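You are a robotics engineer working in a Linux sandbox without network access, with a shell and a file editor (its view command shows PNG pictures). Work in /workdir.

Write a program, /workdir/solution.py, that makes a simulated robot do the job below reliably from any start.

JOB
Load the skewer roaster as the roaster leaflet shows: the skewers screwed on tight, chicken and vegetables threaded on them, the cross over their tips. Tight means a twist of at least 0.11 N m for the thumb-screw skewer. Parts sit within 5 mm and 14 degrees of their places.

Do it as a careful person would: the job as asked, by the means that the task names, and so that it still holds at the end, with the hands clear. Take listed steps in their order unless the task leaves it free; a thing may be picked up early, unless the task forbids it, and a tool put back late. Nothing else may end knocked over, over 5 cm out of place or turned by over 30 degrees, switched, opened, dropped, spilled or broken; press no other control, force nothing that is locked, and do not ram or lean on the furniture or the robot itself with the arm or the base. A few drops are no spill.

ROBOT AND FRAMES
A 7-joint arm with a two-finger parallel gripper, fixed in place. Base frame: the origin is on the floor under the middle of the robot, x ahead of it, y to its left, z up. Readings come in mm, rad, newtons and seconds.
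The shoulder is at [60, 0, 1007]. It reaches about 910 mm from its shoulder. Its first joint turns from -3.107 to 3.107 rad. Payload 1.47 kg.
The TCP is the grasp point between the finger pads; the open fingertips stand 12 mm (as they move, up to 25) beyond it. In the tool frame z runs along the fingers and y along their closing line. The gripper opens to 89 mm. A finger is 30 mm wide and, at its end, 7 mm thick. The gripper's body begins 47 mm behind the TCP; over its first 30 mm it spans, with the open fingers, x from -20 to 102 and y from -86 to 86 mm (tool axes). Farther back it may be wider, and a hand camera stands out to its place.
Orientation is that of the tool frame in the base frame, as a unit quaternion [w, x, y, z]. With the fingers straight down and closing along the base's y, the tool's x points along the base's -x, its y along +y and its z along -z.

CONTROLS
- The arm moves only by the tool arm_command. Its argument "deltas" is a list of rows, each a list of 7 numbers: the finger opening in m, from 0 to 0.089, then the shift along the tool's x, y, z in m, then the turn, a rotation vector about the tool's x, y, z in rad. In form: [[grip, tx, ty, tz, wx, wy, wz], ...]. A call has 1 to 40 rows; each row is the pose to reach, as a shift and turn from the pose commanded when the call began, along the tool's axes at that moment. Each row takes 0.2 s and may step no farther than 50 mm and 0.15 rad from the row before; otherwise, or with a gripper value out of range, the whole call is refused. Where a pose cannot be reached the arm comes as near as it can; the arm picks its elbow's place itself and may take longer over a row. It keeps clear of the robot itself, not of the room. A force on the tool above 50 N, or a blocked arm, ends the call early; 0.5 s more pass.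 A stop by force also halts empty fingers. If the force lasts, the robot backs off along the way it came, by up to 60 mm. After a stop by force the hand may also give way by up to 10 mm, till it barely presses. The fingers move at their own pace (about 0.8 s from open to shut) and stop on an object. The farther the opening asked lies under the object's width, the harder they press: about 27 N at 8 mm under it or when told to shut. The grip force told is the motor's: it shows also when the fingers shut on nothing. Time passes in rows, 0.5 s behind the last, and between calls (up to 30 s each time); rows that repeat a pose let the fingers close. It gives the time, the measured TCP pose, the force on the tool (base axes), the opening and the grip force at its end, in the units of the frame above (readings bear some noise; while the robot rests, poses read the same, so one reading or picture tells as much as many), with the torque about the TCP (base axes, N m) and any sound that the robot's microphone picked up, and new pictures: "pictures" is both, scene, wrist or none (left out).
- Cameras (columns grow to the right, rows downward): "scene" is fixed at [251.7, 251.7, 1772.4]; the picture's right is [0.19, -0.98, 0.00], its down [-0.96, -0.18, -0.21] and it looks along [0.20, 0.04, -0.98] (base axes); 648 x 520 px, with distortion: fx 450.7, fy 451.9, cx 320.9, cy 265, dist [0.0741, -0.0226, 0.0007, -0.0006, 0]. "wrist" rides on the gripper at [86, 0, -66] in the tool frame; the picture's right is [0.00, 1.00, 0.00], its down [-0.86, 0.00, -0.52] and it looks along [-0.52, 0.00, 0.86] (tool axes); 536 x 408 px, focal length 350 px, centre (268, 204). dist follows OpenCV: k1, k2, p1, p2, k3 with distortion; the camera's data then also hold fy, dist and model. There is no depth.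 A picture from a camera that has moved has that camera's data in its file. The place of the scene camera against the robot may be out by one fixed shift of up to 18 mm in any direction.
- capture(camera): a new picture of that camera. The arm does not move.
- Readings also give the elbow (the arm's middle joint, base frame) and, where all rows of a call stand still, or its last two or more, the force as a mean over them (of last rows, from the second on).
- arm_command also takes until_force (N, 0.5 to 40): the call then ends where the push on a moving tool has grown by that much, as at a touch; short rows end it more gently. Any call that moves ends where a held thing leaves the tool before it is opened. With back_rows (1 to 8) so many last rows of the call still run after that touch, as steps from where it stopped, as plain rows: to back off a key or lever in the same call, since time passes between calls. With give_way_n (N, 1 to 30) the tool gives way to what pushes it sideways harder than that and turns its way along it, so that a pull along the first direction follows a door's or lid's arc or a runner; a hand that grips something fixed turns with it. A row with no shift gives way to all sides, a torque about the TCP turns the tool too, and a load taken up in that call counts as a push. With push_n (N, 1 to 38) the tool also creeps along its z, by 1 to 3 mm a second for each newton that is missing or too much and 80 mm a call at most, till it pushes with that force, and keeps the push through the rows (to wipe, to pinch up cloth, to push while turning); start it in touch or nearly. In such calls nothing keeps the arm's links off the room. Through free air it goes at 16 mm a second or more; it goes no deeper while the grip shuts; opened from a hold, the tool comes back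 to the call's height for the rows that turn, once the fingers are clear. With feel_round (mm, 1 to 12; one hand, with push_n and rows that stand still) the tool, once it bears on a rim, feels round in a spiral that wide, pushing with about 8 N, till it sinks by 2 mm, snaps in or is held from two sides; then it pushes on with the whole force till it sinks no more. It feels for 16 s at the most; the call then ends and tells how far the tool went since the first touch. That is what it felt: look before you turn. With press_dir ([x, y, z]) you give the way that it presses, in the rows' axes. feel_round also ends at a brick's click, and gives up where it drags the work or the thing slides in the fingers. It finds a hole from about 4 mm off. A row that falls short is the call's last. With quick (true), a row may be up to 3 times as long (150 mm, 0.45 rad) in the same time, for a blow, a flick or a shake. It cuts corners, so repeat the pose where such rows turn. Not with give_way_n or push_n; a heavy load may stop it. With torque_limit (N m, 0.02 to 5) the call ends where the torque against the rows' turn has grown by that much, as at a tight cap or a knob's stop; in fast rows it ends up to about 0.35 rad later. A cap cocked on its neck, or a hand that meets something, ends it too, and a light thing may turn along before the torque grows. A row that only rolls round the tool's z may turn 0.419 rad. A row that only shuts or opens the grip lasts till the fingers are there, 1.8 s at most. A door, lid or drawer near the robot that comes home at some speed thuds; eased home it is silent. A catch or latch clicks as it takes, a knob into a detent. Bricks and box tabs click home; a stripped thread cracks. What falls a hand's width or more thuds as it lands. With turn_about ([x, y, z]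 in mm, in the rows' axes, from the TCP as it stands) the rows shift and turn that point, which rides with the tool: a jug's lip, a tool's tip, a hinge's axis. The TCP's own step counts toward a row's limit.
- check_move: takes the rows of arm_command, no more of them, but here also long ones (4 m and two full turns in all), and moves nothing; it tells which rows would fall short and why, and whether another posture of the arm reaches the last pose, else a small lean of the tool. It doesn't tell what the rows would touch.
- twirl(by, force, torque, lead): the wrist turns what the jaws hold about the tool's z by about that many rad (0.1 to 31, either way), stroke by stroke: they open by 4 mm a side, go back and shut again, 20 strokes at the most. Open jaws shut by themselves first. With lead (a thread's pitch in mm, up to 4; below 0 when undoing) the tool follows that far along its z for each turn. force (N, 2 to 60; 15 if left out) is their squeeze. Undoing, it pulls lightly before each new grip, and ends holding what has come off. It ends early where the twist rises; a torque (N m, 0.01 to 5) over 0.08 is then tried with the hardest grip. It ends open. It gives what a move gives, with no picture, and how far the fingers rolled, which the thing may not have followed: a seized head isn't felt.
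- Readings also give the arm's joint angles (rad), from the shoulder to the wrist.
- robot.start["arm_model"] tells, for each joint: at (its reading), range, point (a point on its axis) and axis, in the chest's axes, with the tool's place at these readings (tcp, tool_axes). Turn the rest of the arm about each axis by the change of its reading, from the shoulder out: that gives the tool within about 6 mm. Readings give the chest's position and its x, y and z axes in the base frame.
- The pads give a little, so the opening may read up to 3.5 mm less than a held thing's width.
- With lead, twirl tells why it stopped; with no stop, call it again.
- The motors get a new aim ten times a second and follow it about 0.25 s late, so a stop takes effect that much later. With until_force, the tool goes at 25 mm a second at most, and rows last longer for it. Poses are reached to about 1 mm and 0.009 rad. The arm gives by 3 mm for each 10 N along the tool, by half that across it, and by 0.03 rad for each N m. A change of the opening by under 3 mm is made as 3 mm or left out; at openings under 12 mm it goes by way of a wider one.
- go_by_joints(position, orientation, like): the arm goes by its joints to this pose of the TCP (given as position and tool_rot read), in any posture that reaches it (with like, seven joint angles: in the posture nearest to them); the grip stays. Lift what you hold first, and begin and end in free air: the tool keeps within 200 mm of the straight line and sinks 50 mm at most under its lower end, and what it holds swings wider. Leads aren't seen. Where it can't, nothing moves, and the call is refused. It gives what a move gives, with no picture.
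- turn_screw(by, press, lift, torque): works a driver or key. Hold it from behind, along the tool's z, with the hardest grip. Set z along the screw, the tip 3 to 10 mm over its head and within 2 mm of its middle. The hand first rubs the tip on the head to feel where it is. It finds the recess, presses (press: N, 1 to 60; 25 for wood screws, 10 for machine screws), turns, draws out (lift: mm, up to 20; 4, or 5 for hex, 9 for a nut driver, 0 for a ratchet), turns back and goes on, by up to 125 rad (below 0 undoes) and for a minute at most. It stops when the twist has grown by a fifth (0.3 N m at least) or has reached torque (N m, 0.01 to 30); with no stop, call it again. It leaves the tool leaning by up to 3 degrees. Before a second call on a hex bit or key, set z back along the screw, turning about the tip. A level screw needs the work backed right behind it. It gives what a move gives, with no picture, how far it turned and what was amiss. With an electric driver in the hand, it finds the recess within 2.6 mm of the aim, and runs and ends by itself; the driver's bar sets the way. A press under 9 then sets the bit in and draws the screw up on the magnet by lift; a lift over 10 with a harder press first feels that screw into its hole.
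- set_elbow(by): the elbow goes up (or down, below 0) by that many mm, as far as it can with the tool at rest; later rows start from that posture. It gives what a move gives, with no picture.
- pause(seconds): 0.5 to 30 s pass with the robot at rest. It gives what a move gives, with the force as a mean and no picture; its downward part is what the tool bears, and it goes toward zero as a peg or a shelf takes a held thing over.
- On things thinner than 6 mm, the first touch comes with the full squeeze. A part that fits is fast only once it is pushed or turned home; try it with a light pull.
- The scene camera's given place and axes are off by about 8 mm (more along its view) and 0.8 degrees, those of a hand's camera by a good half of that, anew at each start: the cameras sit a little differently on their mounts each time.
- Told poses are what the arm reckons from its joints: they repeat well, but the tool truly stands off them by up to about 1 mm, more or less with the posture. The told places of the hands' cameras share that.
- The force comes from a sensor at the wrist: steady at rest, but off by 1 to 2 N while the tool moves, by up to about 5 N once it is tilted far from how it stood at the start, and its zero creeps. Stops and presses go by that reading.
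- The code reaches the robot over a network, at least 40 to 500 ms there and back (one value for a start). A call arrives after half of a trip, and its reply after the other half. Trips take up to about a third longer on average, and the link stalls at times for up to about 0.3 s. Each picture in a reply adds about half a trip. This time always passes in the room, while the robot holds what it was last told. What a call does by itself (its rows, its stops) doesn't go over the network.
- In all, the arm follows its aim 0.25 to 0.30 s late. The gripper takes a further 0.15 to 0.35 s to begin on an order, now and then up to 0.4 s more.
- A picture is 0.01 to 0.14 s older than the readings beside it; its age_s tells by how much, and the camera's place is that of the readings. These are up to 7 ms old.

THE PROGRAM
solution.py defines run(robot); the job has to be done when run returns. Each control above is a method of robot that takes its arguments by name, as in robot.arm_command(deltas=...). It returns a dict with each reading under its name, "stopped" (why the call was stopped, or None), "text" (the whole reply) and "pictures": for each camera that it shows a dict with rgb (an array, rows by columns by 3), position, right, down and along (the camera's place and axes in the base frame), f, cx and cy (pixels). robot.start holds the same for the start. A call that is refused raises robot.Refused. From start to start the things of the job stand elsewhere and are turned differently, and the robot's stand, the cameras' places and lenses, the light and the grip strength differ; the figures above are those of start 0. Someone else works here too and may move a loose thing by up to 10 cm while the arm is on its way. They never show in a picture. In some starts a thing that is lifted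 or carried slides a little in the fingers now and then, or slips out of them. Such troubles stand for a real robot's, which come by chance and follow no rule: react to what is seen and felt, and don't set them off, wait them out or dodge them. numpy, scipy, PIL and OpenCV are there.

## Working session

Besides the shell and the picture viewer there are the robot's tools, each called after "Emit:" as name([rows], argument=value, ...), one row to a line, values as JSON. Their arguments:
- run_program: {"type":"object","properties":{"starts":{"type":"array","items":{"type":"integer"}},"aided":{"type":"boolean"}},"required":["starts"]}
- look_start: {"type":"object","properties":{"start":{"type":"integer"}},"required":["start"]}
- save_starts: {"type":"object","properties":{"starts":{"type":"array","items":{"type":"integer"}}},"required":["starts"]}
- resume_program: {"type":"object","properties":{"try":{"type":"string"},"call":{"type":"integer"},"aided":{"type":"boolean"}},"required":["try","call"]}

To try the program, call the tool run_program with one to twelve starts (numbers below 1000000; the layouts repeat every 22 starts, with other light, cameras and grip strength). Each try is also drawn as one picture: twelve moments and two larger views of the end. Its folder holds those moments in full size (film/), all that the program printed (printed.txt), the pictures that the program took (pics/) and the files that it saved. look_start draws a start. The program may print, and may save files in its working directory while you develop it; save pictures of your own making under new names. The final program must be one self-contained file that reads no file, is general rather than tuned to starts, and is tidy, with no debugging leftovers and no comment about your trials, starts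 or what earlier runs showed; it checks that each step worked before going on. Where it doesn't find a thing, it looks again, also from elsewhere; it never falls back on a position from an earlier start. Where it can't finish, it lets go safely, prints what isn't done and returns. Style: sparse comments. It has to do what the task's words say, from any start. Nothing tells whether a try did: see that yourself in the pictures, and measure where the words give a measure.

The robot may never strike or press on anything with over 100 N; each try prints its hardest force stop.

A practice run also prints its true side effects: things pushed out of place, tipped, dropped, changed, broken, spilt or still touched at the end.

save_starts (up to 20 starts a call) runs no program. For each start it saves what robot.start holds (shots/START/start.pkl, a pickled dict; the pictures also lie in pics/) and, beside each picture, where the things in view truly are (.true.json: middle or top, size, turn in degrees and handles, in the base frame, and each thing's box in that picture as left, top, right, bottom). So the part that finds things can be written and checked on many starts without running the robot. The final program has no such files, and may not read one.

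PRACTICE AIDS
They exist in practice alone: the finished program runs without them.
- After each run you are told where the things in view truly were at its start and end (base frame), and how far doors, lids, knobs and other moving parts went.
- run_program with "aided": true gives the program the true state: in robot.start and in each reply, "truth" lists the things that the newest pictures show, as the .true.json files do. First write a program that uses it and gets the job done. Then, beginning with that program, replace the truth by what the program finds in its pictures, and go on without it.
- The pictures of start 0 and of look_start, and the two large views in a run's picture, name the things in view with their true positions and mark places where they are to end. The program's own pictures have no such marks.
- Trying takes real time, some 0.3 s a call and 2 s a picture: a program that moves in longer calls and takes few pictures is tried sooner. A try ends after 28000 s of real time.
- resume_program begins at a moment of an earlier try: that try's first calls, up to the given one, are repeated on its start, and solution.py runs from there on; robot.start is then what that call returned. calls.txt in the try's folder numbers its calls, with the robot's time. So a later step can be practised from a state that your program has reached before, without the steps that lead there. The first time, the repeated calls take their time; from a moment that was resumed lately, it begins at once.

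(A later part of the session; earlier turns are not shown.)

```bash
cd /workdir; sed -n 620,1240p solution.py
```

```text
    ticks = np.arange(-0.45, 0.46, 0.025)
    tilts = np.stack(np.meshgrid(ticks, ticks, 0), -1).reshape(-1, 3)
    axes = Rotation.from_rotvec(tilts).apply(UP)
    for rise in (4, -1):
        for top in find_discs(views, centre, half, counter + TRAY_FLOOR + NUT_H + rise, NUT_R - 0.2):
            scores = rod_clearness(views, top + np.linspace(10, 84, 8)[:, None, None] * axes, axes)
            best = scores.argmax()
            if scores[best] > 0.6:
                start = np.r_[top - NUT_H * axes[best], tilts[best, :2]]
                skewer = fit(views, outline, start, (5, 5, 5, 0.05, 0.05), (4, 3, 2))
                if skewer.support > 0.72:
                    yield Thing("skewer", skewer.x[:3] + ROD_GRIP * (turn([*skewer.x[3:], 0]) @ UP - UP), 0.0)


def lying_height(kind):
    return NUT_R - 2 if kind == "skewer" else FOOD_R


def patch(image, lengthwise, sideways):
    """For each point of a grid, the mean over a rectangle given by two spans in mm from that point."""
    spans = np.round(np.array([lengthwise, sideways]) / LYING_STEP).astype(int)
    size = spans[:, 1] - spans[:, 0] + 1
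    return np.roll(cv2.blur(image, size.tolist(), anchor=(0, 0)), -spans[::-1, 0], (0, 1))


def food_rater(view, kind):
    """Rates the points of a grid by how well the piece's colour fills a rectangle of its size there."""
    tint = (view.logs[..., 0] - view.logs[..., 1]) * (-1 if kind == "courgette" else 1)
    tint = np.clip((tint - np.quantile(tint[view.free > 0], 0.88)) / 0.15, 0, 1) * view.free
    half = FOOD_H[kind] / 2

    def rate(grid):
        filled = view.sample(tint, grid)
        return (1.8 * patch(filled, (1 - half, half - 1), (1 - FOOD_R, FOOD_R - 1))
                - 1.3 * patch(filled, (-half - 5, half + 5), (-FOOD_R - 5, FOOD_R + 5)))

    return rate


def skewer_rater(view):
    """Rates the points of a grid by how clearly the flanks of a rod and the outline of a nut show there."""
    foot, top, tip = np.array([0, NUT_H, SKEWER_H]) - LYING_GRIP
    layers = np.dstack([view.logs[..., ::2], view.free])

    def rate(grid):
        image = view.sample(layers, grid)
        dx, dy = (np.maximum(*cv2.split(np.abs(cv2.Sobel(image, -1, *order)))[:2]) / 8 for order in ((1, 0), (0, 1)))
        along, across = (cv2.dilate(np.clip((a - 2 * b) / 0.06, 0, 1) * image[..., 2], np.ones((3, 3)))
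                         for a, b in ((dy, dx), (dx, dy)))

        def sides(start, end, radius):
            return [patch(along, (start, end), (y, y)) for y in (-radius, radius)]

        beyond = np.maximum(*(np.minimum(*sides(x, x + 17, ROD_R)) for x in (foot - 25, tip + 10)))
        rod = np.minimum(*sides(top + 4, tip - 10, ROD_R)) - 0.5 * beyond
        nut = np.minimum(*np.subtract(sides(foot + 3, top - 3, NUT_R), 0.6 * np.array(sides(top + 8, top + 45, NUT_R))))
        ends = np.minimum(*(patch(across, (x - 1, x + 1), (-10, 10)) for x in (foot, top)))
        return np.cbrt(np.maximum(rod, 0) * np.maximum(nut, 0) * (0.25 + ends))

    return rate


def find_lying(view, kind, centre, half, counter):
    """The best score for a lying part, and the part: where to grip its axis, and the way its top points."""
    rate = skewer_rater(view) if kind == "skewer" else food_rater(view, kind)
    found = []
    for yaw in np.radians(np.arange(0, 360, 3) if kind == "skewer" else np.arange(0, 180, 6)):
        grid = ground(centre, half + 70, LYING_STEP, counter + lying_height(kind) + 2, yaw)
        margin = (slice(int(70 / LYING_STEP), -int(70 / LYING_STEP)),) * 2
        best = peaks(rate(grid)[margin], grid[margin], -1, 1, 1)
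        found += [(score, Thing(kind, point, yaw)) for point, score in best]
    return max(found, key=lambda each: each[0])


# ---------------------------------------------------------------- the arm

class Trouble(Exception):
    """A step did not work."""


class Hopeless(Trouble):
    """A step cannot work."""


class Pose(namedtuple("Pose", "position yaw lean")):
    @property
    def axes(self):
        return attitude(self.yaw, self.lean)

    def shifted(self, shift):
        return self._replace(position=self.position + shift)

    def at_height(self, z):
        return self._replace(position=at(self.position, z))


def pose_with(local, point, yaw, lean=0.0):
    """The pose that brings a point of the tool to a point of the room."""
    return Pose(point - attitude(yaw, lean) @ local, yaw, lean)


def rolled(pose, start, end):
    """Poses that roll an upright tool from one angle past this pose to another."""
    angles = np.linspace(start, end, int(abs(end - start) / 0.4) + 2)[1:]
    return [pose._replace(yaw=pose.yaw + angle) for angle in angles]


def azimuth(point):
    return bearing(point - SHOULDER)


def twist(pose):
    """About how far the last joint is turned."""
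    return wrap(pose.yaw - azimuth(pose.position))


def reachable(pose):
    along = pose.axes[:, 2]
    wrist = pose.position - FLANGE * along - SHOULDER
    wrist -= WRIST_OFFSET * unit(wrist - along * (wrist @ along))
    return 170 < np.linalg.norm(wrist) < REACH and abs(twist(pose)) < TWIST_LIMIT


class Arm:
    def __init__(self, robot):
        self.robot = robot
        self.reading = robot.start
        self.mount = Mount(robot.start)
        self.opening = OPEN
        self.take_measured_pose()

    @property
    def position(self):
        return np.array(self.reading["position"], float)

    @property
    def width(self):
        return self.reading["gripper_width"]

    @property
    def squeeze(self):
        return self.reading["grip_force"]

    @property
    def pose(self):
        position, axes = self.aim
        return Pose(position, np.arctan2(axes[0, 1], -axes[1, 1]), np.arctan2(axes[2, 0], -axes[2, 2]))

    @property
    def contorted(self):
        """Whether the elbow has swung far out or the wrist has flipped."""
        joints = self.reading["joint angles"]
        return abs(joints[2]) > 1.1 or abs(joints[4]) > 1.6

    def take_measured_pose(self):
        self.aim = self.position, tool_axes(self.reading)

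    def send(self, rows, **options):
        try:
            self.reading = self.robot.arm_command(deltas=[list(map(float, row)) for row in rows], **options)
        except self.robot.Refused as refusal:
            raise Trouble(f"a move was refused: {refusal}") from refusal
        return self.reading["stopped"]

    def row(self, pose, opening):
        position, axes = self.aim
        return np.r_[opening / 1000, axes.T @ (pose.position - position) / 1000,
                     Rotation.from_matrix(axes.T @ pose.axes).as_rotvec()]

    def follow(self, poses, openings=None, **options):
        """Goes through the poses, one to a row; returns why it stopped early, or None."""
        steps = list(zip(poses, openings or [self.opening] * len(poses)))
        while steps:
            rows = []
            for pose, opening in steps[:40]:
                rows.append(self.row(pose, opening))
                if np.linalg.norm(rows[-1][4:]) > 2.7:
                    break
            last, steps = steps[len(rows) - 1][0], steps[len(rows):]
            stopped = self.send(rows, **({} if steps and "pictures" in options else options))
            if stopped:
                self.take_measured_pose()
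                return stopped
            self.aim = last.position, last.axes
        return None

    def way_to(self, goal, step=40.0, turn_step=0.13):
        """Poses that swing round the shoulder and keep the last joint within its range."""
        def polar(pose):
            return np.array([apart(pose.position, SHOULDER), azimuth(pose.position), pose.position[2],
                             twist(pose), pose.lean])

        start, end = polar(self.pose), polar(goal)
        wound = -self.reading["joint angles"][6]
        start[3] = wound + wrap(start[3] - wound)
        change = end - start
        length = np.linalg.norm([change[0], change[1] * max(start[0], end[0]), change[2]])
        count = int(max(length / step, np.hypot(change[1] + change[3], change[4]) / turn_step)) + 1
        return [Pose(at(SHOULDER + r * heading(around), z), around + wrist, lean)
                for r, around, z, wrist, lean in np.linspace(start, end, count + 1)[1:]]

    def go(self, poses, **options):
        """Follows the poses through free air and makes sure that it has arrived."""
        goal = poses[-1]
        for _ in range(3):
            stopped = self.follow(poses + [goal] * 2, **options)
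            if stopped:
                raise Trouble("the arm was stopped: " + stopped)
            turned = Rotation.from_matrix(goal.axes.T @ tool_axes(self.reading)).magnitude()
            if np.abs(goal.position - self.position).max() < 0.85 and turned < 0.011:
                return
            self.take_measured_pose()
            if np.linalg.norm(self.force()) > 14:
                raise Trouble("the hand has met something")
            poses = self.way_to(goal)
        if np.linalg.norm(goal.position - self.position) > 3:
            raise Trouble("a pose is out of reach")

    def move(self, goal, step=40.0, **options):
        self.go(self.way_to(goal, step), **options)

    def feel(self, goal, step, force, **options):
        """Moves until the tool meets something; tells whether it did."""
        stopped = self.follow(self.way_to(goal, step) + [goal], until_force=force, **options)
        if stopped and "force" not in stopped:
            raise Trouble("the arm was stopped: " + stopped)
        return bool(stopped)

    def sink(self, z, step):
        """Lowers the tool, which gives way sideways; tells whether it got down to z freely."""
        touched = self.feel(self.pose.at_height(z), step, 4, give_way_n=2)
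        self.take_measured_pose()
        return not touched

    def straighten(self):
        """Brings the elbow back over the arm, high above the counter."""
        around, wrist = azimuth(self.position), np.clip(-self.reading["joint angles"][6], -2, 2)
        pose = Pose(at(SHOULDER + 380 * heading(around), SHOULDER[2] + 60), around + wrist, 0.0)
        x, y, z, w = Rotation.from_matrix(pose.axes).as_quat()
        with suppress(Trouble):
            self.move(pose)
        try:
            self.reading = self.robot.go_by_joints(position=pose.position.tolist(), orientation=[w, x, y, z],
                                                   like=[around, -0.3, 0, 2.0, 0, 1.4, -wrist])
        except self.robot.Refused:
            return
        self.take_measured_pose()

    def rest(self, rows, **options):
        return self.send([[self.opening / 1000, 0, 0, 0, 0, 0, 0]] * rows, **options)

    def grip(self, opening):
        self.opening = opening
        self.rest(3)

    def view(self):
        """The picture that came with the last move, or a new one."""
        if "wrist" not in (self.reading.get("pictures") or {}):
            self.rest(1, pictures="wrist")
        return View(self.reading, self.mount)

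    def force(self):
        return np.array(self.reading.get("mean force", self.reading["force"]))


def refine(thing, views):
    """Fits a thing to all its views; the last must still show it in place."""
    if thing.kind == "skewer":
        result = fit_skewer(views, thing.foot)
        last = fit(views[-1:], lambda view, x: rod_outline(view, x) + nut_outline(view, x), result.x, 0.1, (2,))
        better = thing._replace(foot=result.x)
    elif thing.kind == "cross":
        result = fit_cross(views, np.r_[thing.foot + PLATE_H * UP, thing.yaw])
        last = fit_cross(views[-1:], result.x)
        better = thing._replace(foot=result.x[:3] - PLATE_H * UP, yaw=result.x[3])
    else:
        rise = (FOOD_H[thing.kind] - HOLE_SUNK) * UP
        result = fit_hole(views, thing.foot + rise, (2, 2, 2))
        last = fit_hole(views[-1:], result.x, (1, 1, 0.01))
        better = thing._replace(foot=result.x - rise, yaw=hole_yaw(views, result.x))
    if last.support < 0.5:
        raise Trouble(f"the {thing.kind} has moved")
    return better


def fit_held(view, thing, sliding):
    """Fits a part in the fingers, mainly sideways or only downward; returns the support and the part."""
    downward = (0.01, 0.01, 5)
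    if thing.kind == "cross":
        result = fit([view], lambda view, x: plate_outline(x[:3], turn(x[4] * view.tool[:, 1]) @ turn(x[3] * UP)),
                     np.r_[thing.foot + PLATE_H * UP, thing.yaw, 0], (3, 3, 3, 0.05, 0.05), (10, 4, 2))
        return result.support, Thing("cross", result.x[:3] - PLATE_H * UP, result.x[3])
    if thing.kind == "skewer":
        result = fit([view], lambda view, x: rod_outline(view, x, high=66) + nut_outline(view, x),
                     thing.foot, downward if sliding else (3, 3, 0.01), (12, 4, 2))
        return result.support, thing._replace(foot=result.x)
    rise = (FOOD_H[thing.kind] - HOLE_SUNK) * UP
    result = fit_hole([view], thing.foot + rise, downward if sliding else (0.6, 0.6, 1))
    return result.support, thing._replace(foot=result.x - rise)


def fit_swung(view, foot):
    """How far a held skewer has swung away from the camera, and its foot; an unseen nut is behind the fingers."""
    pads = view.world(np.array([0, 0, fingertip(view.opening) - 6]))

    def placed(slide, swing):
        axes = turn(-swing * view.tool[:, 1])
        return pads + axes @ (foot - slide * UP - pads), axes

    def outline(view, x):
        return nut_outline(view, *placed(*x))

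    def score(x):
        edges = outline(view, x)
        return (sum((clearness(view, edge.points, edge.along) * edge.shown).sum() for edge in edges)
                / (6 + sum((view.shows(edge.points) & edge.shown).sum() for edge in edges)))

    starts = sorted(product(np.arange(-4, 33, 4), np.arange(-0.6, 0.6, 0.012)), key=score)[-4:]
    fits = [fit([view], outline, start, (4, 0.05), (3, 2)) for start in starts]
    options = [(each.support * each.seen / (each.seen + 6), *each.x) for each in fits if each.x[0] < 36]
    support, slide, swing = max(options, default=(0, 0, 0))
    if support < 0.5:
        slide, swing = 25, 0.5
    return swing, placed(slide, swing)[0]


# ---------------------------------------------------------------- clearance

def slab(xs, ys, z):
    return [[x, y, z] for x in xs for y in ys]


def hand_points(opening):
    """Points on the underside of the hand, in the tool frame."""
    half, tip, points = opening / 2, fingertip(opening), []
    for back, thickness in ((0, 0), (0, 7), (14, 12), (28, 18), (40, 40)):
        points += slab((-15, -5, 5, 15), (-half - thickness, half + thickness), tip - back)
    points += slab(np.linspace(-20, 102, 9), np.linspace(-86, 86, 13), -47)
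    points += slab(np.linspace(-48, 125, 10), np.linspace(-86, 86, 10), -85)
    points += slab(np.linspace(-55, 55, 7), np.linspace(-55, 55, 7), -150)
    return np.array(points)


def cylinders(kind):
    """Radius and height of the upright cylinders that hold a thing."""
    if kind in FOOD_H:
        return [(FOOD_R + 1.5, FOOD_H[kind])]
    return [(NUT_R, NUT_H), (ROD_R, SKEWER_H)] if kind == "skewer" else [(ARM_LENGTH + 1, PLATE_H), (16, CROSS_H)]


def posts(thing):
    return [(*thing.foot[:2], radius, thing.foot[2] + height) for radius, height in cylinders(thing.kind)]


def rim_posts(dish):
    return [(x, y, 6, z) for x, y, z in circle(dish[:3] + (RIM_Z + RIM_BEAD) * UP, RIM_R - 3, 56).points]


def leaflet_posts(foot, back):
    return [(*(foot + side * heading(back + QUARTER) + share * LEAFLET_DEPTH * heading(back))[:2], 20,
             foot[2] + share * LEAFLET_TOP + 10)
            for side in np.linspace(10 - LEAFLET_HALF, LEAFLET_HALF - 10, 15) for share in np.linspace(0.1, 1, 7)]


def gaps(pose, points, obstacles):
    """How far each point of the tool is beside each obstacle, and how far above it."""
    world, obstacles = pose.position + points @ pose.axes.T, np.array(obstacles)
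    beside = np.linalg.norm(world[:, None, :2] - obstacles[:, :2], axis=2) - obstacles[:, 2]
    return beside, world[:, 2:] - obstacles[:, 3]


def clearance(pose, points, obstacles):
    return np.maximum(*gaps(pose, points, obstacles)).min() if len(obstacles) else np.inf


def clear_height(pose, points, obstacles):
    """The least height at which the tool passes well over what lies under this pose."""
    beside, above = gaps(pose, points, obstacles)
    return pose.position[2] + 18 - above[beside < 22].min()


# ---------------------------------------------------------------- the job

# A part in the hand: as it stood, the grasp, and its foot in the tool frame.
Held = namedtuple("Held", "thing grasp foot")
# How to lift a lying part: the pose and opening, the point held, and the lean to set it down with.
Lift = namedtuple("Lift", "grasp opening hold lean")
NUT_GRIP, NUT_LEAN, NUT_SWEEP, NUT_OPENING = np.array([-5.0, 0.0, 15.0]), -0.36, 0.55, 40.0
STROKE, TIGHT, TRIES = 5.0, 0.15, 8
APPROACH = {"skewer": 24.0, "cross": 40.0, "chicken": 47.0, "pepper": 47.0, "courgette": 47.0}
NEEDED = {"skewer": 4, "cross": 1, "chicken": 8, "pepper": 2, "courgette": 2}
LEAN_RANGE = (-0.45, 1.1)
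GRIP = {"skewer": 0.0, "cross": 0.0, "chicken": 34.5, "pepper": 35.0, "courgette": 32.5}


def grasp_pose(thing, yaw, lean):
    """Puts the fingers' end edge on the part's axis, at a height that suits the part."""
    height = {"skewer": ROD_GRIP, "cross": 16, "chicken": 12}.get(thing.kind, 3.5)
    off_centre = -min(10.0, 25 * lean) if thing.kind in FOOD_H else 0.0
    tip = fingertip(36 if thing.kind in FOOD_H else 20)
    height += (15 + off_centre) * np.sin(lean)
    return pose_with(np.array([off_centre, 0, tip]), thing.foot + height * UP, yaw, lean)


class Job:
    def __init__(self, robot):
        self.robot, self.arm = robot, Arm(robot)
        self.dish = self.back = self.held = self.dropped = None
        self.stacks, self.fallen = [[] for _ in range(4)], set()
        self.things, self.stock, self.leaflet = [], [], []
        self.bumps, self.tried, self.overhang = [], [], []

    # What stands where

    @property
    def counter(self):
        return COUNTER_GUESS if self.dish is None else self.dish[2]

    def stack_height(self, stud):
        return WASHER_Z + sum(FOOD_H.get(kind, NUT_H) for kind in self.stacks[stud])

    def stack_posts(self, stud):
        place, stack = studs(self.dish)[stud], self.stacks[stud]
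        if not stack:
            return [(*place[:2], WASHER_R, place[2] + STUD_Z)]
        return [(*place[:2], ROD_R, place[2] + TIP_Z),
                (*place[:2], FOOD_R + 1.5 if stack[1:] else NUT_R, place[2] + self.stack_height(stud))]

    def obstacles(self, but=None):
        """Upright cylinders to keep clear of; rods are widened, or they would fit between the hand's points."""
        if self.dish is None:
            return []
        found = [post for thing in self.things if thing is not but for post in posts(thing)]
        found += [post for stud in range(4) for post in self.stack_posts(stud)]
        return [(x, y, max(radius, 14), top) for x, y, radius, top in found] + rim_posts(self.dish) + self.leaflet

    def tool_points(self):
        points = [hand_points(self.arm.opening), np.reshape(self.overhang, (-1, 3))]
        if self.held:
            for radius, height in cylinders(self.held.thing.kind):
                rings = [circle(0, 0.4 * radius, 16), circle(0, radius, 16), circle(height * UP, radius, 8)]
                points += [self.held.foot + ring.points @ self.held.grasp.axes for ring in rings]
        return np.concatenate(points)

    # Moving and looking

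    def travel(self, goal, **options):
        """Rises, crosses as low as the things on the way allow, and comes down on the goal."""
        arm, points = self.arm, self.tool_points()
        obstacles = self.obstacles() + [(0, 0, 1e4, self.counter + 20)]
        way = [arm.pose] + arm.way_to(goal, 28)
        heights = np.array([max(pose.position[2], clear_height(pose, points, obstacles)) for pose in way])
        rows = np.arange(len(way))
        heights = (heights - 25 * np.abs(rows[:, None] - rows)).max(1)

        def plumb(pose, start, end):
            return [pose.at_height(z) for z in np.linspace(start, end, int(np.ceil(abs(end - start) / 20)) + 1)[1:]]

        arm.go(plumb(way[0], way[0].position[2], heights[0])
               + [pose.at_height(z) for pose, z in zip(way[1:], heights[1:])]
               + plumb(way[-1], heights[-1], goal.position[2]), **options)

    def viewpoint(self, point, distance, yaw, lean=0.0):
        """A free pose within reach, as near as can be to the one asked, whose camera looks at the point."""
        mount, points, obstacles = self.arm.mount, self.tool_points(), self.obstacles()
        changes = product(np.arange(-3, 3.1, 0.2), np.arange(0, 1.15 - lean, 0.1), (0, 30, 60, 100, 150))
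        for more_yaw, more_lean, farther in sorted(changes, key=lambda change: np.abs(change) @ [1, 1.5, 0.005]):
            target = mount.place + (distance + farther) * mount.axes[:, 2]
            pose = pose_with(target, point, yaw + more_yaw, lean + more_lean)
            if reachable(pose) and clearance(pose, points, obstacles) > 15:
                return pose
        raise Trouble("a place cannot be looked at")

    def look_at(self, point, distance, yaw, lean=0.0):
        self.travel(self.viewpoint(point, distance, yaw, lean), pictures="wrist")
        return self.view()

    def view(self):
        """The latest view, with a held part masked out."""
        view = self.arm.view()
        if self.held:
            foot = view.world(self.held.foot)
            for radius, height in cylinders(self.held.thing.kind):
                view.hide(np.concatenate([circle(foot + z * UP, radius + 2, 12).points for z in (-3, height)]))
        return view

    def look_around(self, point, distance, twists, lean=0.0):
        """Views of a point from several sides, beginning with the side that the camera is on."""
        twists = sorted(twists, reverse=bool(self.arm.reading["joint angles"][6] < 0))
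        return [self.look_at(point, distance, azimuth(point) + each, lean) for each in twists]

    def look_closely(self, point, distance):
        """Two views of a point, and a third where the arm's reach leaves them too much alike to show depth."""
        views = self.look_around(point, distance, (-0.7, 0.7))
        if unit(views[0].place - point) @ unit(views[1].place - point) > 0.95:
            views.append(self.look_at(point, distance, azimuth(point), min(self.arm.pose.lean + 0.45, 1.1)))
        return views

    def unwind(self):
        """Brings a contorted arm back to its plain posture; a flipped wrist rises best with a lean."""
        arm = self.arm
        if arm.contorted:
            with suppress(Trouble):
                self.travel(Pose(at(arm.position, self.counter + 320), arm.pose.yaw, max(arm.pose.lean, 0.5)))
            arm.straighten()

    def rear_up(self, pose):
        """Goes high over a pose with little lean, where the hand can turn without flipping the wrist."""
        high = Pose(at(pose.position, self.counter + 190), pose.yaw, min(pose.lean, 0.2))
        if pose.lean > 0.5 and reachable(high):
            self.travel(high)
        self.unwind()

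    # Finding things

    def dish_candidates(self):
        ahead = at(SHOULDER + [450, 0, 0], self.counter)
        scene = Picture(self.robot.start["pictures"]["scene"])
        for picture in (View(self.robot.start, self.arm.mount), scene):
            place, score = find_rim(picture, self.counter, ahead, 500)
            if score > 0.25:
                yield at(place, self.counter)
        for around in (0, 0.7, -0.7, 1.4, -1.4):
            spot = at(SHOULDER + 520 * heading(around), self.counter)
            place, score = find_rim(self.look_at(spot, 450, around + 1.5, 0.3), self.counter, spot, 350)
            if score > 0.25:
                yield at(place, self.counter)

    def find_dish(self):
        self.arm.straighten()
        for centre in self.dish_candidates():
            side = -np.sign(self.arm.reading["joint angles"][6]) or 1
            views = [self.look_at(centre, distance, azimuth(centre) + side * wrist, lean)
                     for distance, wrist, lean in ((330, 1.8, 0), (300, 0.6, 0.45), (260, -0.6, 0), (260, -1.8, 0))]
            place, _ = find_rim(views[0], self.counter, centre, 130)
            dish = calibrate(views, self.arm.mount, at(place, self.counter))
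            if dish.support > 0.8:
                self.dish = dish.x
                return
        raise Trouble("the dish was not found")

    def stud_outline(self, view, dish):
        edges = []
        for stud, place in enumerate(studs(dish)):
            if self.stacks[stud]:
                edges += rod_outline(view, place, low=self.stack_height(stud) + 4, high=TIP_Z - 7, count=12)
            else:
                edges += washer_outline(view, place)
        return edges

    def roaster_outline(self, view, dish):
        return rim_outline(view, dish) + self.stud_outline(view, dish)

    def track_dish(self, view):
        """Refits the dish to a view from nearby; tells whether it is still about there."""
        dish = fit([view], self.roaster_outline, self.dish, (3, 3, 0.3, 0.03), (6, 3, 2))
        if dish.support < 0.5 or dish.seen < 30 or np.abs(studs(dish.x) - studs(self.dish)).max() > 3:
            return False
        self.dish = np.r_[dish.x[:2], self.counter, dish.x[3]]
        return True

    def stud_score(self, view, dish):
        """How well the washers, the rods and the food's colour show where this pose of the dish puts them."""
        edges = self.stud_outline(view, dish)
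        score = sum((clearness(view, edge.points, edge.along) * edge.shown).mean() for edge in edges)
        for stud, place in enumerate(studs(dish)):
            if self.stacks[stud][1:]:
                points = circle(place + (self.stack_height(stud) - 5) * UP, FOOD_R - 3, 24).points
                shown = view.shows(points)
                score += 3 * (saturation(view.sample(view.rgb, points)) * shown).sum() / max(shown.sum(), 8)
        return score

    def find_dish_again(self):
        with suppress(Trouble):
            self.travel(self.arm.pose.at_height(self.counter + 260))
        place, _ = find_rim(self.look_at(self.dish[:3], 400, self.arm.pose.yaw, 0.3), self.counter, self.dish, 150)
        views = self.look_around(at(place, self.counter + 50), 300, (-1.2, 0, 1.2), -0.1)
        slack = (10, 10, 0.3, 0.2)
        rim = fit(views, rim_outline, np.r_[place[:2], self.dish[2:]], slack, (10, 4)).x
        poses = [rim + [0, 0, 0, yaw] for yaw in np.radians(np.arange(-45, 45))]
        best = max(poses, key=lambda pose: sum(self.stud_score(view, pose) for view in views))
        dish = fit(views, self.roaster_outline, best, slack, (4, 2))
        if dish.support < 0.6:
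            raise Trouble("the dish is lost")
        self.dish = np.r_[dish.x[:2], self.counter, dish.x[3]]

    def register(self, views, centre, half, kind=None):
        """Adds the loose things that the views show to the known ones; returns them."""
        seen = locate_food(views, centre, half, self.counter)
        if kind in (None, "skewer") and not all(self.stacks):
            seen += locate_skewers(views, centre, half, self.counter)
        if kind in (None, "cross"):
            seen += locate_cross(views, centre, half, max(centre[2], self.counter + TRAY_FLOOR))
        seen = [thing for thing in seen if all(apart(thing.foot, place) > 15 for place in studs(self.dish))]
        self.things = seen + [old for old in self.things if all(
            apart(old.foot, new.foot) > 20 and not old.kind == new.kind == "cross" for new in seen)]
        return seen

    def forget(self, thing):
        self.things = [other for other in self.things if other is not thing]

    def survey(self, spot, distance=400, lean=0.25):
        self.unwind()
        self.arm.opening = OPEN
        views = self.look_around(spot, distance, (-1.7, 0, 1.7), lean)
        self.register(views, spot, 0.7 * distance)
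        return views

    def spots(self):
        around = azimuth(self.dish[:3]) if self.back is None else self.back
        spots = [self.dish[:3] + distance * heading(around + side * angle) for distance, angle in
                 ((290, QUARTER), (380, 1.0), (450, 1.75), (60, np.pi)) for side in (1, -1)]
        return spots[:-1]

    def take_stock(self):
        centre = self.dish[:3]
        left, right = self.spots()[:2]
        behind = centre + 150 * heading(azimuth(centre))
        views = self.survey(left) + [self.look_at(behind, 470, azimuth(centre) + 2.4, 0.1)] + self.survey(right)
        foot, back, score = find_leaflet(views, centre, azimuth(centre))
```

```bash
cd /workdir; sed -n 1240,1860p solution.py
```

```text
        foot, back, score = find_leaflet(views, centre, azimuth(centre))
        if score < 0.55:
            views += self.look_around(behind, 520, (-2.0, 2.0), 0.2)
            foot, back, score = find_leaflet(views, centre, azimuth(centre))
        self.stock = list(self.things)
        self.back = back if score > 0.4 else azimuth(centre)
        if score > 0.4:
            self.leaflet = leaflet_posts(foot, back)

    # Taking things

    def best_grasp(self, thing):
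        """The cost and the pose of the freest and most upright grasp within reach."""
        points, obstacles = hand_points(APPROACH[thing.kind]), self.obstacles(but=thing)
        options = [(np.inf, None)]
        for off_square in np.arange(24) * np.pi / 12:
            yaw = thing.yaw + off_square
            cost = sum(60 * np.cos(yaw - bump.yaw) ** 2 for bump in self.bumps_at(thing))
            if thing.kind in ("chicken", "pepper"):
                cost += 25 * abs(np.sin(2 * off_square))
            for lean in np.arange(0, 0.91, 0.05):
                pose = grasp_pose(thing, yaw, lean)
                if reachable(pose) and reachable(pose.shifted(50 * UP)):
                    room = clearance(pose, points, obstacles)
                    if room > -3:
                        options.append((cost + 60 * lean + 2 * abs(twist(pose)) + 4 * max(10 - room, 0), pose))
                    if room > 10:
                        break
        return min(options, key=lambda option: option[0])

    def bumps_at(self, thing):
        """The grasps on this thing in which the fingers came down on something."""
        return [bump for bump in self.bumps if apart(bump.position, thing.foot) < 25]

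    def choose(self, kind):
        """The handiest known thing of a kind; looks round the counter if there is none."""
        if self.dropped:
            dropped, self.dropped = self.dropped, None
            self.fallen.add(dropped.kind)
            self.search(dropped.kind, dropped.foot, 330, 0.1)
        spots = iter(self.spots())
        while True:
            options = [(self.best_grasp(thing)[0] + apart(thing.foot, self.dish) / 15
                        - 1000 * (apart(thing.foot, self.dish) < RIM_R), thing)
                       for thing in self.things if thing.kind == kind]
            cost, thing = min(options, key=lambda option: option[0], default=(np.inf, None))
            if cost < np.inf:
                return thing
            spot = next(spots, None)
            if spot is None:
                raise Hopeless(f"no {kind} was found within reach")
            self.search(kind, spot, 400, 0.25)

    def confirm(self, thing, views):
        """The thing as these views show it."""
        self.forget(thing)
        seen = self.register(views, thing.foot, 130, thing.kind)
        near = [other for other in seen if other.kind == thing.kind and apart(other.foot, thing.foot) < 12]
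        if not near:
            raise Trouble(f"the {thing.kind} is not where it was")
        return near[0]

    def take(self, thing):
        arm, kind = self.arm, thing.kind
        self.unwind()
        arm.opening = OPEN
        middle = thing.foot + cylinders(kind)[-1][1] / 2 * UP
        views = self.look_closely(middle, 200 if kind in FOOD_H else 260)
        thing = self.confirm(thing, views)
        grasp = self.best_grasp(thing)[1]
        if grasp is None:
            raise Trouble(f"the {kind} cannot be grasped")
        arm.opening = APPROACH[kind]
        self.travel(grasp.shifted(45 * UP), pictures="wrist")
        self.forget(thing)
        thing = refine(thing, views + [self.view()])
        self.things.append(thing)
        grasp = grasp_pose(thing, grasp.yaw, grasp.lean)
        self.pick_up(thing, grasp)

    def pick_up(self, thing, grasp):
        arm, kind = self.arm, thing.kind
        touched = arm.feel(grasp, 5, 5)
        if np.linalg.norm(arm.position - grasp.position) > (9 if self.bumps_at(thing) else 5):
            self.bumps.append(grasp.shifted(thing.foot - grasp.position))
            raise Trouble(f"the fingers do not get down round the {kind}")
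        if touched:
            arm.move(arm.pose.shifted(2 * UP))
        self.shut_on(kind)
        self.forget(thing)
        self.held = Held(thing, grasp, (thing.foot - arm.position) @ tool_axes(arm.reading))
        self.check_grip()
        self.in_hand(arm.view())
        arm.move(grasp.shifted(8 * UP), 4)
        self.check_grip()

    def fetch(self, kind):
        """Takes a part; one that may stand tilted after a fall, or a skewer held askew, is first set down anew."""
        self.take(self.choose(kind))
        thing, grasp, _ = self.held
        strayed = kind in self.fallen and all(apart(thing.foot, place) > 8 for place in self.level_places(kind))
        if strayed or kind == "skewer" and grasp.lean > 0:
            self.take(self.put_back())

    def shut_on(self, kind):
        self.arm.grip(GRIP[kind])
        if kind in FOOD_H and self.arm.squeeze < 2.5:
            self.arm.grip(GRIP[kind] - 3)

    def holding(self):
        kind, arm = self.held.thing.kind, self.arm
        sizes = [(2 * ROD_R, 2.5), (2 * NUT_R, 3.5)] if kind == "skewer" else [(2 * KNOB_R, 4)]
        return arm.squeeze > 1 and (kind in FOOD_H or any(abs(arm.width - size) < slack for size, slack in sizes))

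    def check_grip(self):
        if not self.holding():
            raise Trouble(f"the {self.held.thing.kind} is not in the fingers")

    def in_hand(self, view, sliding=False):
        """Measures where the held part is, or only how far it has slid down; returns by how much that is off."""
        thing, grasp, local = self.held
        foot, yaw = view.world(local), thing.yaw + self.arm.pose.yaw - grasp.yaw
        drops = (0, 7, 14) if sliding else (0,)
        fits = [fit_held(view, Thing(thing.kind, foot - drop * UP, yaw), sliding) for drop in drops]
        support, now = max(fits, key=lambda each: each[0] - np.linalg.norm(each[1].foot - foot) / 100)
        if sliding and thing.kind == "skewer" and support < 0.5:
            swing, swung = fit_swung(view, foot)
            if np.linalg.norm(swung - foot) > 7:
                self.held = Held(thing, grasp._replace(lean=grasp.lean + swing), view.local(swung))
                raise Trouble("the skewer has swung in the fingers")
        if support < 0.4:
            return np.inf
        self.held = Held(thing._replace(yaw=thing.yaw + now.yaw - yaw), grasp, view.local(now.foot))
        return np.linalg.norm(now.foot - foot)

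    def carrying(self, foot, yaw):
        """The pose that has the held part stand upright at foot, with the tool at this yaw."""
        return pose_with(self.held.foot, foot, yaw, self.held.grasp.lean)

    def let_go(self):
        arm, kind = self.arm, self.held.thing.kind
        arm.grip(max(APPROACH[kind], arm.width + 9))
        self.held, self.overhang = None, []
        arm.move(arm.pose.shifted(50 * UP), 15)

    def level_places(self, kind):
        places = [thing.foot for thing in self.stock if thing.kind == kind]
        return places + [self.dish[:3] + DISH_FLOOR * UP] * (kind == "skewer")

    def free_place(self):
        """The handiest level place with room for the held part, and the tool's yaw there."""
        thing = self.held.thing
        places = [(0, place) for place in self.level_places(thing.kind)] + [(40, thing.foot)]
        points, obstacles = self.tool_points(), self.obstacles()
        options = []
        for cost, place in places:
            for wrist in np.arange(-2.4, 2.5, 0.3):
                pose = self.carrying(place, azimuth(place) + wrist)
                if reachable(pose) and reachable(pose.shifted(60 * UP)):
                    tight = max(12 - clearance(pose, points, obstacles), 0)
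                    options.append((cost + 6 * tight + apart(place, self.dish) / 10 + 8 * abs(wrist), place, pose.yaw))
        if not options:
            raise Trouble(f"there is no place to set the {thing.kind} down")
        return min(options, key=lambda option: option[0])[1:]

    def put_back(self):
        arm, (thing, grasp, local) = self.arm, self.held
        place, yaw = self.free_place()
        self.rear_up(self.carrying(place, yaw))
        self.travel(self.carrying(place + 40 * UP, yaw))
        if any(arm.feel(self.carrying(place + height * UP, yaw), step, 3) for height, step in ((18, 2.5), (-14, 1))):
            arm.move(arm.pose.shifted(UP))
        foot = at(arm.position + tool_axes(arm.reading) @ local, place[2])
        thing = Thing(thing.kind, foot, thing.yaw + yaw - grasp.yaw)
        self.let_go()
        self.things.append(thing)
        self.rear_up(arm.pose)
        return thing

    def hover(self, pose_for):
        """Brings the held part over its place, and measures both from there."""
        for _ in range(3):
            self.travel(pose_for(), pictures="wrist")
            self.check_grip()
            if self.track_dish(self.view()):
                return self.in_hand(self.arm.view(), sliding=True)
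            self.find_dish_again()
        raise Trouble("the dish does not stay in place")

    # Parts that have fallen over

    def missing(self, kind):
        placed = sum(stack.count(kind) for stack in self.stacks)
        return placed + sum(thing.kind == kind for thing in self.things) < NEEDED[kind]

    def search(self, kind, spot, distance, lean):
        """Surveys a spot, and stands up a part of this kind that has fallen there."""
        views = self.survey(spot, distance, lean)
        for _ in range(3):
            if kind == "skewer" and self.missing(kind):
                self.lift_leaning(views, spot, 0.6 * distance)
            if kind != "cross" and self.missing(kind) and not self.held:
                self.lift_lying(kind, views, spot, 0.6 * distance)
            if not self.held:
                return
            part = self.put_back()
            spot, distance = part.foot, 300
            self.travel(self.viewpoint(spot, distance, self.arm.pose.yaw))
            self.forget(part)
            views = self.survey(spot, distance, 0.1)

    def lift_leaning(self, views, centre, half):
        known = [thing.foot for thing in self.things if thing.kind == "skewer"] + list(studs(self.dish))
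        for part in find_leaning(views, centre, half, self.counter):
            grasp = self.best_grasp(part)[1]
            if grasp and all(apart(part.foot, place) > 28 for place in known):
                self.things.append(part)
                self.arm.opening = APPROACH["skewer"] + 10
                self.travel(grasp.shifted(45 * UP))
                self.pick_up(part, grasp)
                return

    def best_lying(self, kind, views, centre, half):
        """The best score for a lying part in these views, once the known things are masked out."""
        for x, y, radius, top in self.obstacles():
            if kind != "skewer" or top > self.counter + 45:
                ends = [circle(np.array([x, y, z]), radius, 12).points for z in (self.counter, top)]
                for view in views:
                    view.hide(np.concatenate(ends))
        return max((find_lying(view, kind, centre, half, self.counter) for view in views), key=lambda each: each[0])

    def find_lying_part(self, kind, views, centre, half):
        for _ in range(3):
            score, part = self.best_lying(kind, views, centre, half)
            if score < (0.78 if kind == "skewer" else 0.45):
                break
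            self.register(self.look_closely(part.foot, 260), part.foot, 130, kind)
            above = self.look_at(part.foot, 240, self.arm.pose.yaw, 0.55)
            score, near = self.best_lying(kind, [above], part.foot, 30)
            if score > 0.58 and (kind != "skewer" or score > 0.82 and abs(wrap(near.yaw - part.yaw)) < 0.4):
                return near
            for view in views:
                view.hide(circle(part.foot, 25, 12).points)
        return None

    def lying_grasps(self, part, hold, opening, skews):
        """The free grasps across a lying part at a point of its axis: how easy each is, its pose and its side."""
        points, obstacles = hand_points(opening), self.obstacles()
        for side, skew, off_centre, lean in product((1, -1), skews, (0, -9, 9), np.linspace(*LEAN_RANGE, 32)):
            yaw = part.yaw + (side < 0) * np.pi + skew
            pose = pose_with(np.array([off_centre, 0, fingertip(30) - 9]), hold, yaw, lean)
            pose = pose.shifted(max(self.counter + 6 - (pose.position + points @ pose.axes.T)[:, 2].min(), 0) * UP)
            room = clearance(pose, points, obstacles)
            if room > -3 and reachable(pose) and reachable(pose.shifted(50 * UP)):
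                repeats = sum(np.linalg.norm(place - pose.position) < 12 for place in self.tried)
                yield min(room, 6) / 40 - abs(lean) / 100 - abs(skew) - abs(off_centre) / 45 - 0.7 * repeats, pose, side

    def plan_lift(self, part):
        """The lift that swings a lying part furthest upright; failing that, one that only carries it."""
        skewer, opening = part.kind == "skewer", APPROACH[part.kind] + 3
        swing, least = (1.65, 1.25) if skewer else (1.3, 1.05)
        shoulder = part.foot + (NUT_H - LYING_GRIP) * heading(part.yaw) + 20 * UP
        options = []
        for ease, pose, side in self.lying_grasps(part, part.foot, opening, (0, -0.2, 0.2)):
            if skewer and side * (shoulder - pose.position) @ pose.axes[:, 0] > -13:
                continue
            for way in (side,) if skewer else (1, -1):
                end = np.clip(pose.lean + way * swing, *LEAN_RANGE)
                if abs(end - pose.lean) > least:
                    options.append((ease + abs(end - pose.lean), Lift(pose, opening, part.foot, end)))
            options.append((ease - abs(pose.lean - 0.3) / 10, Lift(pose, opening, part.foot, pose.lean)))
        if skewer:
            nut = part.foot + (NUT_H / 2 - LYING_GRIP) * heading(part.yaw) + 5 * UP
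            options += [(ease + 0.1 - abs(pose.lean - 0.3) / 10, Lift(pose, NUT_OPENING, nut, pose.lean))
                        for ease, pose, _ in self.lying_grasps(part, nut, NUT_OPENING, np.linspace(-0.6, 0.6, 7))]
        return max(options, key=lambda option: option[0], default=(0, None))[1]

    def lift_lying(self, kind, views, centre, half):
        """Lifts a lying part so that setting it down swings it upright, or else brings it into the open."""
        part = self.find_lying_part(kind, views, centre, half)
        lift = part and self.plan_lift(part)
        if not lift:
            return
        arm, grasp = self.arm, lift.grasp
        self.tried.append(grasp.position)
        arm.opening = lift.opening
        self.rear_up(grasp)
        self.travel(grasp.shifted(45 * UP))
        if arm.feel(grasp.shifted(-5 * UP if kind == "skewer" else 0), 3, 4):
            arm.move(arm.pose.shifted(1.5 * UP))
        self.shut_on(kind)
        flat, axes = lift.lean == grasp.lean, tool_axes(arm.reading)
        height = lying_height(kind) if flat else FOOD_H.get(kind, 2 * LYING_GRIP) / 2
        foot = (lift.hold - arm.position) @ axes - height * UP @ attitude(0, lift.lean)
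        thing = part._replace(foot=at(lift.hold, self.counter + TRAY_FLOOR))
        self.held = Held(thing, grasp._replace(lean=lift.lean), foot)
        if flat and kind == "skewer":
            rod = part.foot + (np.linspace(0, SKEWER_H, 12)[:, None] - LYING_GRIP) * heading(part.yaw)
            self.overhang = (rod - arm.position) @ axes
        self.check_grip()
        arm.move(arm.pose.shifted(45 * UP), 10)
        self.rear_up(grasp)
        self.check_grip()

    # Skewers

    def nut_pose(self, stud, yaw):
        return pose_with(NUT_GRIP, studs(self.dish)[stud] + (WASHER_Z + NUT_H - 4) * UP, yaw, NUT_LEAN)

    def nut_yaw(self, stud, others):
        """The yaw to begin tightening at, and how much room the hand has through the turn."""
        outward, places = self.dish[3] + stud * QUARTER, studs(self.dish)
        obstacles = self.leaflet + [post for thing in self.things if thing.kind != "skewer" for post in posts(thing)]
        obstacles += [post for other in others for post in posts(Thing("skewer", places[other] + WASHER_Z * UP, 0))]
        options = [(-np.inf, outward)]
        for change in np.arange(-3.1, 3.2, 0.1):
            poses = [self.nut_pose(stud, outward + change + each) for each in (NUT_SWEEP / 2, 0, -NUT_SWEEP / 2)]
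            if all(reachable(pose) and reachable(pose.shifted(115 * UP)) for pose in poses):
                room = min(clearance(pose, hand_points(NUT_OPENING), obstacles) for pose in poses)
                options.append((min(room, 15) - 2 * abs(change), poses[0].yaw))
        return max(options)

    def skewer_order(self):
        """The order of the studs that leaves the hand most room at each nut; far from the skewers first."""
        rooms = {}

        def merit(order):
            for k, stud in enumerate(order):
                key = stud, frozenset(order[:k])
                if key not in rooms:
                    rooms[key] = self.nut_yaw(*key)[0]
            worst = min(rooms[stud, frozenset(order[:k])] for k, stud in enumerate(order))
            return min(worst, 8) + sum(k * places[stud] @ right for k, stud in enumerate(order)) / 200

        places, right = studs(self.dish) - self.dish[:3], heading(self.back - QUARTER)
        return max(permutations(range(4)), key=merit)

    def screw_on(self, stud):
        yaw = azimuth(studs(self.dish)[stud]) + STROKE / 2

        def over_stud(height):
            return self.carrying(studs(self.dish)[stud] + (STUD_Z + height) * UP, yaw)

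        if not (self.dropped and self.shows_rod(stud)):
            self.fetch("skewer")
            self.hover(lambda: over_stud(20))
            if not self.catch_thread(over_stud):
                if self.hover(lambda: over_stud(20)) > 1.5 or not self.catch_thread(over_stud):
                    raise Trouble("the thread does not catch")
            self.arm.grip(14.0)
        self.held = self.dropped = None
        self.stacks[stud] = ["skewer"]

    def shows_rod(self, stud):
        foot = studs(self.dish)[stud] + STUD_Z * UP
        views = self.look_around(foot + 40 * UP, 300, (-1.0, 0, 1.0))
        return any(score > 0.7 for _, score in find_rods(views, foot, 3, foot[2]))

    def catch_thread(self, over_stud):
        """Sets the nut on the stud, turns it once, and pulls lightly to see whether it holds."""
        arm = self.arm
        arm.move(over_stud(12), 6)
        touched = arm.feel(over_stud(3), 2, 4) or arm.feel(over_stud(-5), 0.7, 2.5)
        if not touched:
            raise Trouble("the nut does not meet the stud")
        start = over_stud(0).at_height(arm.position[2] - 0.5)
        arm.follow([start] + rolled(start, 0, -STROKE) + rolled(start, -STROKE, -STROKE) * 2)
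        arm.feel(arm.pose.shifted(3 * UP), 0.7, 5)
        risen = arm.position[2] - start.position[2]
        return risen < 1.7

    def run_down(self, stud):
        """Spins the skewer down by its rod, which slips in the fingers once the nut is seated."""
        arm, half = self.arm, STROKE / 2
        place = studs(self.dish)[stud]
        middle = grasp_pose(Thing("skewer", place + (STUD_Z - 1) * UP, 0), azimuth(place), 0.0)
        if np.linalg.norm(arm.position - middle.position) > 15:
            arm.opening = APPROACH["skewer"]
            self.travel(middle.shifted(50 * UP))
        arm.move(middle, 10)
        for _ in range(int((STUD_Z - WASHER_Z) / PITCH * 2 * np.pi / STROKE) + 1):
            lower = middle.shifted(-UP)
            back, forth = rolled(middle, 0, half), rolled(lower, half, -half)
            parts = ((back, 14.0), (back[-1:], 0.0), (rolled(lower, half, half) + forth, 0.0),
                     (forth[-1:], 14.0), (rolled(lower, -half, 0), 14.0))
            stopped = arm.follow([pose for poses, _ in parts for pose in poses],
                                 [opening for poses, opening in parts for _ in poses])
            if stopped:
                raise Trouble("the arm was stopped: " + stopped)
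            middle = lower
        arm.grip(APPROACH["skewer"])
        arm.move(arm.pose.shifted(50 * UP), 15)

    def torque_on_nut(self, stud, readings):
        """The clockwise torque that the sensor shows about the stud, as a mean of some readings."""
        values = []
        for _ in range(readings):
            self.arm.rest(1)
            lever = (self.arm.position - studs(self.dish)[stud]) / 1000
            values.append(self.arm.reading["torque"][2] + np.cross(lever, self.arm.force())[2])
        return np.mean(values)

    def tighten(self, stud):
        arm = self.arm
        arm.opening = NUT_OPENING
        for _ in range(3):
            room, yaw = self.nut_yaw(stud, [other for other in range(4) if other != stud and self.stacks[other]])
            if room < -6:
                raise Trouble("there is no room to grip the nut")
            self.travel(self.nut_pose(stud, yaw).shifted(115 * UP), pictures="wrist")
            if self.track_dish(self.view()):
                break
            self.find_dish_again()
        else:
            raise Trouble("the dish does not stay in place")
        arm.move(self.nut_pose(stud, yaw).shifted(115 * UP))
        tight = any(self.turn_nut(stud, yaw) for _ in range(8))
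        arm.move(arm.pose.shifted(115 * UP), 20)
        if not tight:
            raise Trouble("the skewer is not tight")

    def turn_nut(self, stud, yaw):
        """One pull on the nut; tells whether it has come tight."""
        arm = self.arm
        if arm.feel(self.nut_pose(stud, yaw), 5, 5):
            raise Trouble("the fingers met something over the nut")
        zero = self.torque_on_nut(stud, 3)
        arm.grip(0.0)
        if abs(arm.width - 2 * NUT_R) > 3.5:
            raise Trouble("the nut is not in the fingers")
        torque, past = 0.0, 0
        for turned in np.linspace(0, NUT_SWEEP, 8)[1:]:
            arm.follow([self.nut_pose(stud, yaw - turned)])
            if torque < TIGHT:
                torque = self.torque_on_nut(stud, 1) - zero
                if torque > TIGHT - 0.02:
                    torque = (torque + 2 * (self.torque_on_nut(stud, 2) - zero)) / 3
            else:
                past += 1
                if past == 2:
                    break
        arm.grip(NUT_OPENING)
        creep = max(self.torque_on_nut(stud, 3) - zero, 0)
        return torque >= TIGHT and torque - creep >= TIGHT - 0.025

    # Food

    def placing_yaw(self, foot, part_yaw):
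        """The tool's yaw that sets the held part square with part_yaw, with most room."""
        thing, grasp, _ = self.held
        points = hand_points(APPROACH[thing.kind])
        obstacles = [post for post in self.obstacles() if apart(post, foot) > 5]
        options = []
        for yaw in grasp.yaw + part_yaw - thing.yaw + QUARTER * np.arange(4):
            pose = self.carrying(foot, yaw)
            if reachable(pose) and reachable(pose.at_height(self.counter + TIP_Z + 70)):
                options.append((min(clearance(pose, points, obstacles), 8) - 2 * abs(twist(pose)), yaw))
        if not options:
            raise Trouble(f"the {thing.kind}'s place is out of reach")
        return max(options)[1]

    def slip_on(self, pose_at, seat, lowest):
        """Lowers the held part over the tips; pose_at(height) has its foot that far over them."""
        arm = self.arm

        def sink(height, step):
            return arm.sink(pose_at(height).position[2], step)

        for ahead in (0, -3, 3):
            if ahead and self.hover(lambda: pose_at(32)) > 3:
                break
            arm.move(pose_at(3).shifted(ahead * heading(pose_at(0).yaw)), 10)
            if sink(-11, 1) or sink(-11, 1):
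                fast = max(lowest, seat + 4)
                if fast < -13 and not (sink(fast, 3) or sink(fast, 2)):
                    break
                if lowest < fast:
                    sink(lowest, 1)
                return
        raise Trouble(f"the {self.held.thing.kind} does not go down over the tip")

    def seat_part(self, pose_at, seat, lowest):
        """Slips the held part on and takes any sideways strain off it; one that slips out may yet be in place."""
        arm, unloaded = self.arm, self.arm.force()
        try:
            self.slip_on(pose_at, seat, lowest)
            strain = at(arm.force() - unloaded, 0)
            if np.linalg.norm(strain) > 1.5:
                arm.follow([arm.pose.shifted(1.3 * unit(strain))] * 2)
        except Trouble:
            if self.holding():
                raise

    def put_on(self, stud, kind):
        """Threads a piece and lets it go just over its seat, since pressing can spin the piece below."""
        self.fetch(kind)
        seat = self.stack_height(stud) - TIP_Z
        yaw = self.placing_yaw(studs(self.dish)[stud] + (TIP_Z + max(seat, -60)) * UP, self.dish[3] + QUARTER / 2)

        def over_tip(height):
            return self.carrying(studs(self.dish)[stud] + (TIP_Z + height) * UP, yaw)

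        self.hover(lambda: over_tip(32))
        points, rods = hand_points(GRIP[kind]), [self.stack_posts(each)[0] for each in range(4)]
        body = points[points[:, 2] < -40]
        tips = [(x, y, 10, top) for x, y, _, top in rods]
        free = [height for height in np.arange(seat + 2, -11) if clearance(over_tip(height), body, tips) > 2.5]
        lowest = min(free, default=-11)
        self.seat_part(over_tip, seat, lowest)
        self.stacks[stud].append(kind)
        self.let_go()

    def thread(self, stud, kind):
        if self.stacks[stud][-1] != kind:
            self.put_on(stud, kind)
        top = studs(self.dish)[stud] + self.stack_height(stud) * UP
        view = self.look_at(top, 230, self.arm.pose.yaw)
        if food_kind(view.sample(view.rgb, top_face(top))) != kind:
            self.stacks[stud].pop()
            self.dropped = Thing(kind, self.dish[:3], 0.0)
            raise Trouble(f"the {kind} does not show on its skewer")

    # The cross

    def cap(self):
        self.fetch("cross")
        seat = self.stack_height(0) - TIP_Z
        first = self.placing_yaw(self.dish[:3] + (TIP_Z + seat) * UP, self.dish[3])

        def over_tips(height):
            thing, grasp, _ = self.held
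            yaw = first + wrap(grasp.yaw + self.dish[3] - thing.yaw - first, QUARTER)
            return self.carrying(self.dish[:3] + (TIP_Z + height) * UP, yaw)

        self.hover(lambda: over_tips(20))
        self.seat_part(over_tips, seat, seat + 1.5)
        self.let_go()
        self.arm.opening = OPEN
        views = self.look_around(self.dish[:3] + 100 * UP, 260, (-0.8, 0.8))
        goal = self.dish + [0, 0, self.stack_height(0) + PLATE_H, 0]
        cross = fit_cross(views, goal)
        tips = rod_clearness(views, studs(cross.x) + np.linspace(4, 14, 8)[:, None, None] * UP).mean()
        if cross.support < 0.5:
            self.dropped = Thing("cross", self.dish[:3], 0.0)
            raise Trouble("the cross does not show on the skewers")
        if tips < 0.2 or np.abs(cross.x[:3] - goal[:3]).max() > 4:
            self.things.append(Thing("cross", cross.x[:3] - PLATE_H * UP, cross.x[3]))
            raise Trouble("the cross does not sit over the tips")

    # The whole

    def recover(self):
        """Leaves the hand empty and over the things."""
        arm = self.arm
        for _ in range(2):
            if self.held and self.holding():
                self.unwind()
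                with suppress(Trouble):
                    self.put_back()
        if self.held:
            self.dropped = Thing(self.held.thing.kind, at(arm.position, self.counter), 0.0)
            self.held, self.overhang = None, []
        if arm.opening < arm.width + 4:
            arm.grip(min(arm.width + 10, OPEN))
        for _ in range(2):
            with suppress(Trouble):
                arm.move(arm.pose.at_height(max(arm.position[2], self.counter + 175)), 20)
                break
        self.unwind()

    def attempt(self, step, *arguments):
        for failures in range(TRIES):
            try:
                if failures and self.dish is not None:
                    self.find_dish_again()
                return step(*arguments)
            except Trouble as trouble:
                self.recover()
                if isinstance(trouble, Hopeless) or failures == TRIES - 1:
                    raise
                print(f"Trying again, since {trouble}.")

    def find_everything(self):
        self.attempt(self.find_dish)
        self.attempt(self.take_stock)

    def fit_skewers(self):
        for stud in self.skewer_order():
            for step in (self.screw_on, self.run_down, self.tighten):
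                self.attempt(step, stud)

    def thread_chicken(self):
        for stud in range(4):
            self.attempt(self.thread, stud, "chicken")

    def thread_vegetables(self):
        front_right = int(round(wrap(self.back - 1.5 * QUARTER - self.dish[3]) / QUARTER))
        for stud in range(4):
            self.attempt(self.thread, stud, "courgette" if (stud - front_right) % 2 else "pepper")

    def fit_cross(self):
        self.attempt(self.cap)


def run(robot):
    job = Job(robot)
    steps = [("finding the parts", job.find_everything), ("the skewers", job.fit_skewers),
             ("the first chicken", job.thread_chicken), ("the vegetables", job.thread_vegetables),
             ("the second chicken", job.thread_chicken), ("the cross", job.fit_cross)]
    for index, (_, step) in enumerate(steps):
        try:
            step()
        except Trouble as trouble:
            print(f"Stopped, since {trouble}. Not done: {', '.join(name for name, _ in steps[index:])}.")
            return
    print("The roaster is loaded.")
```

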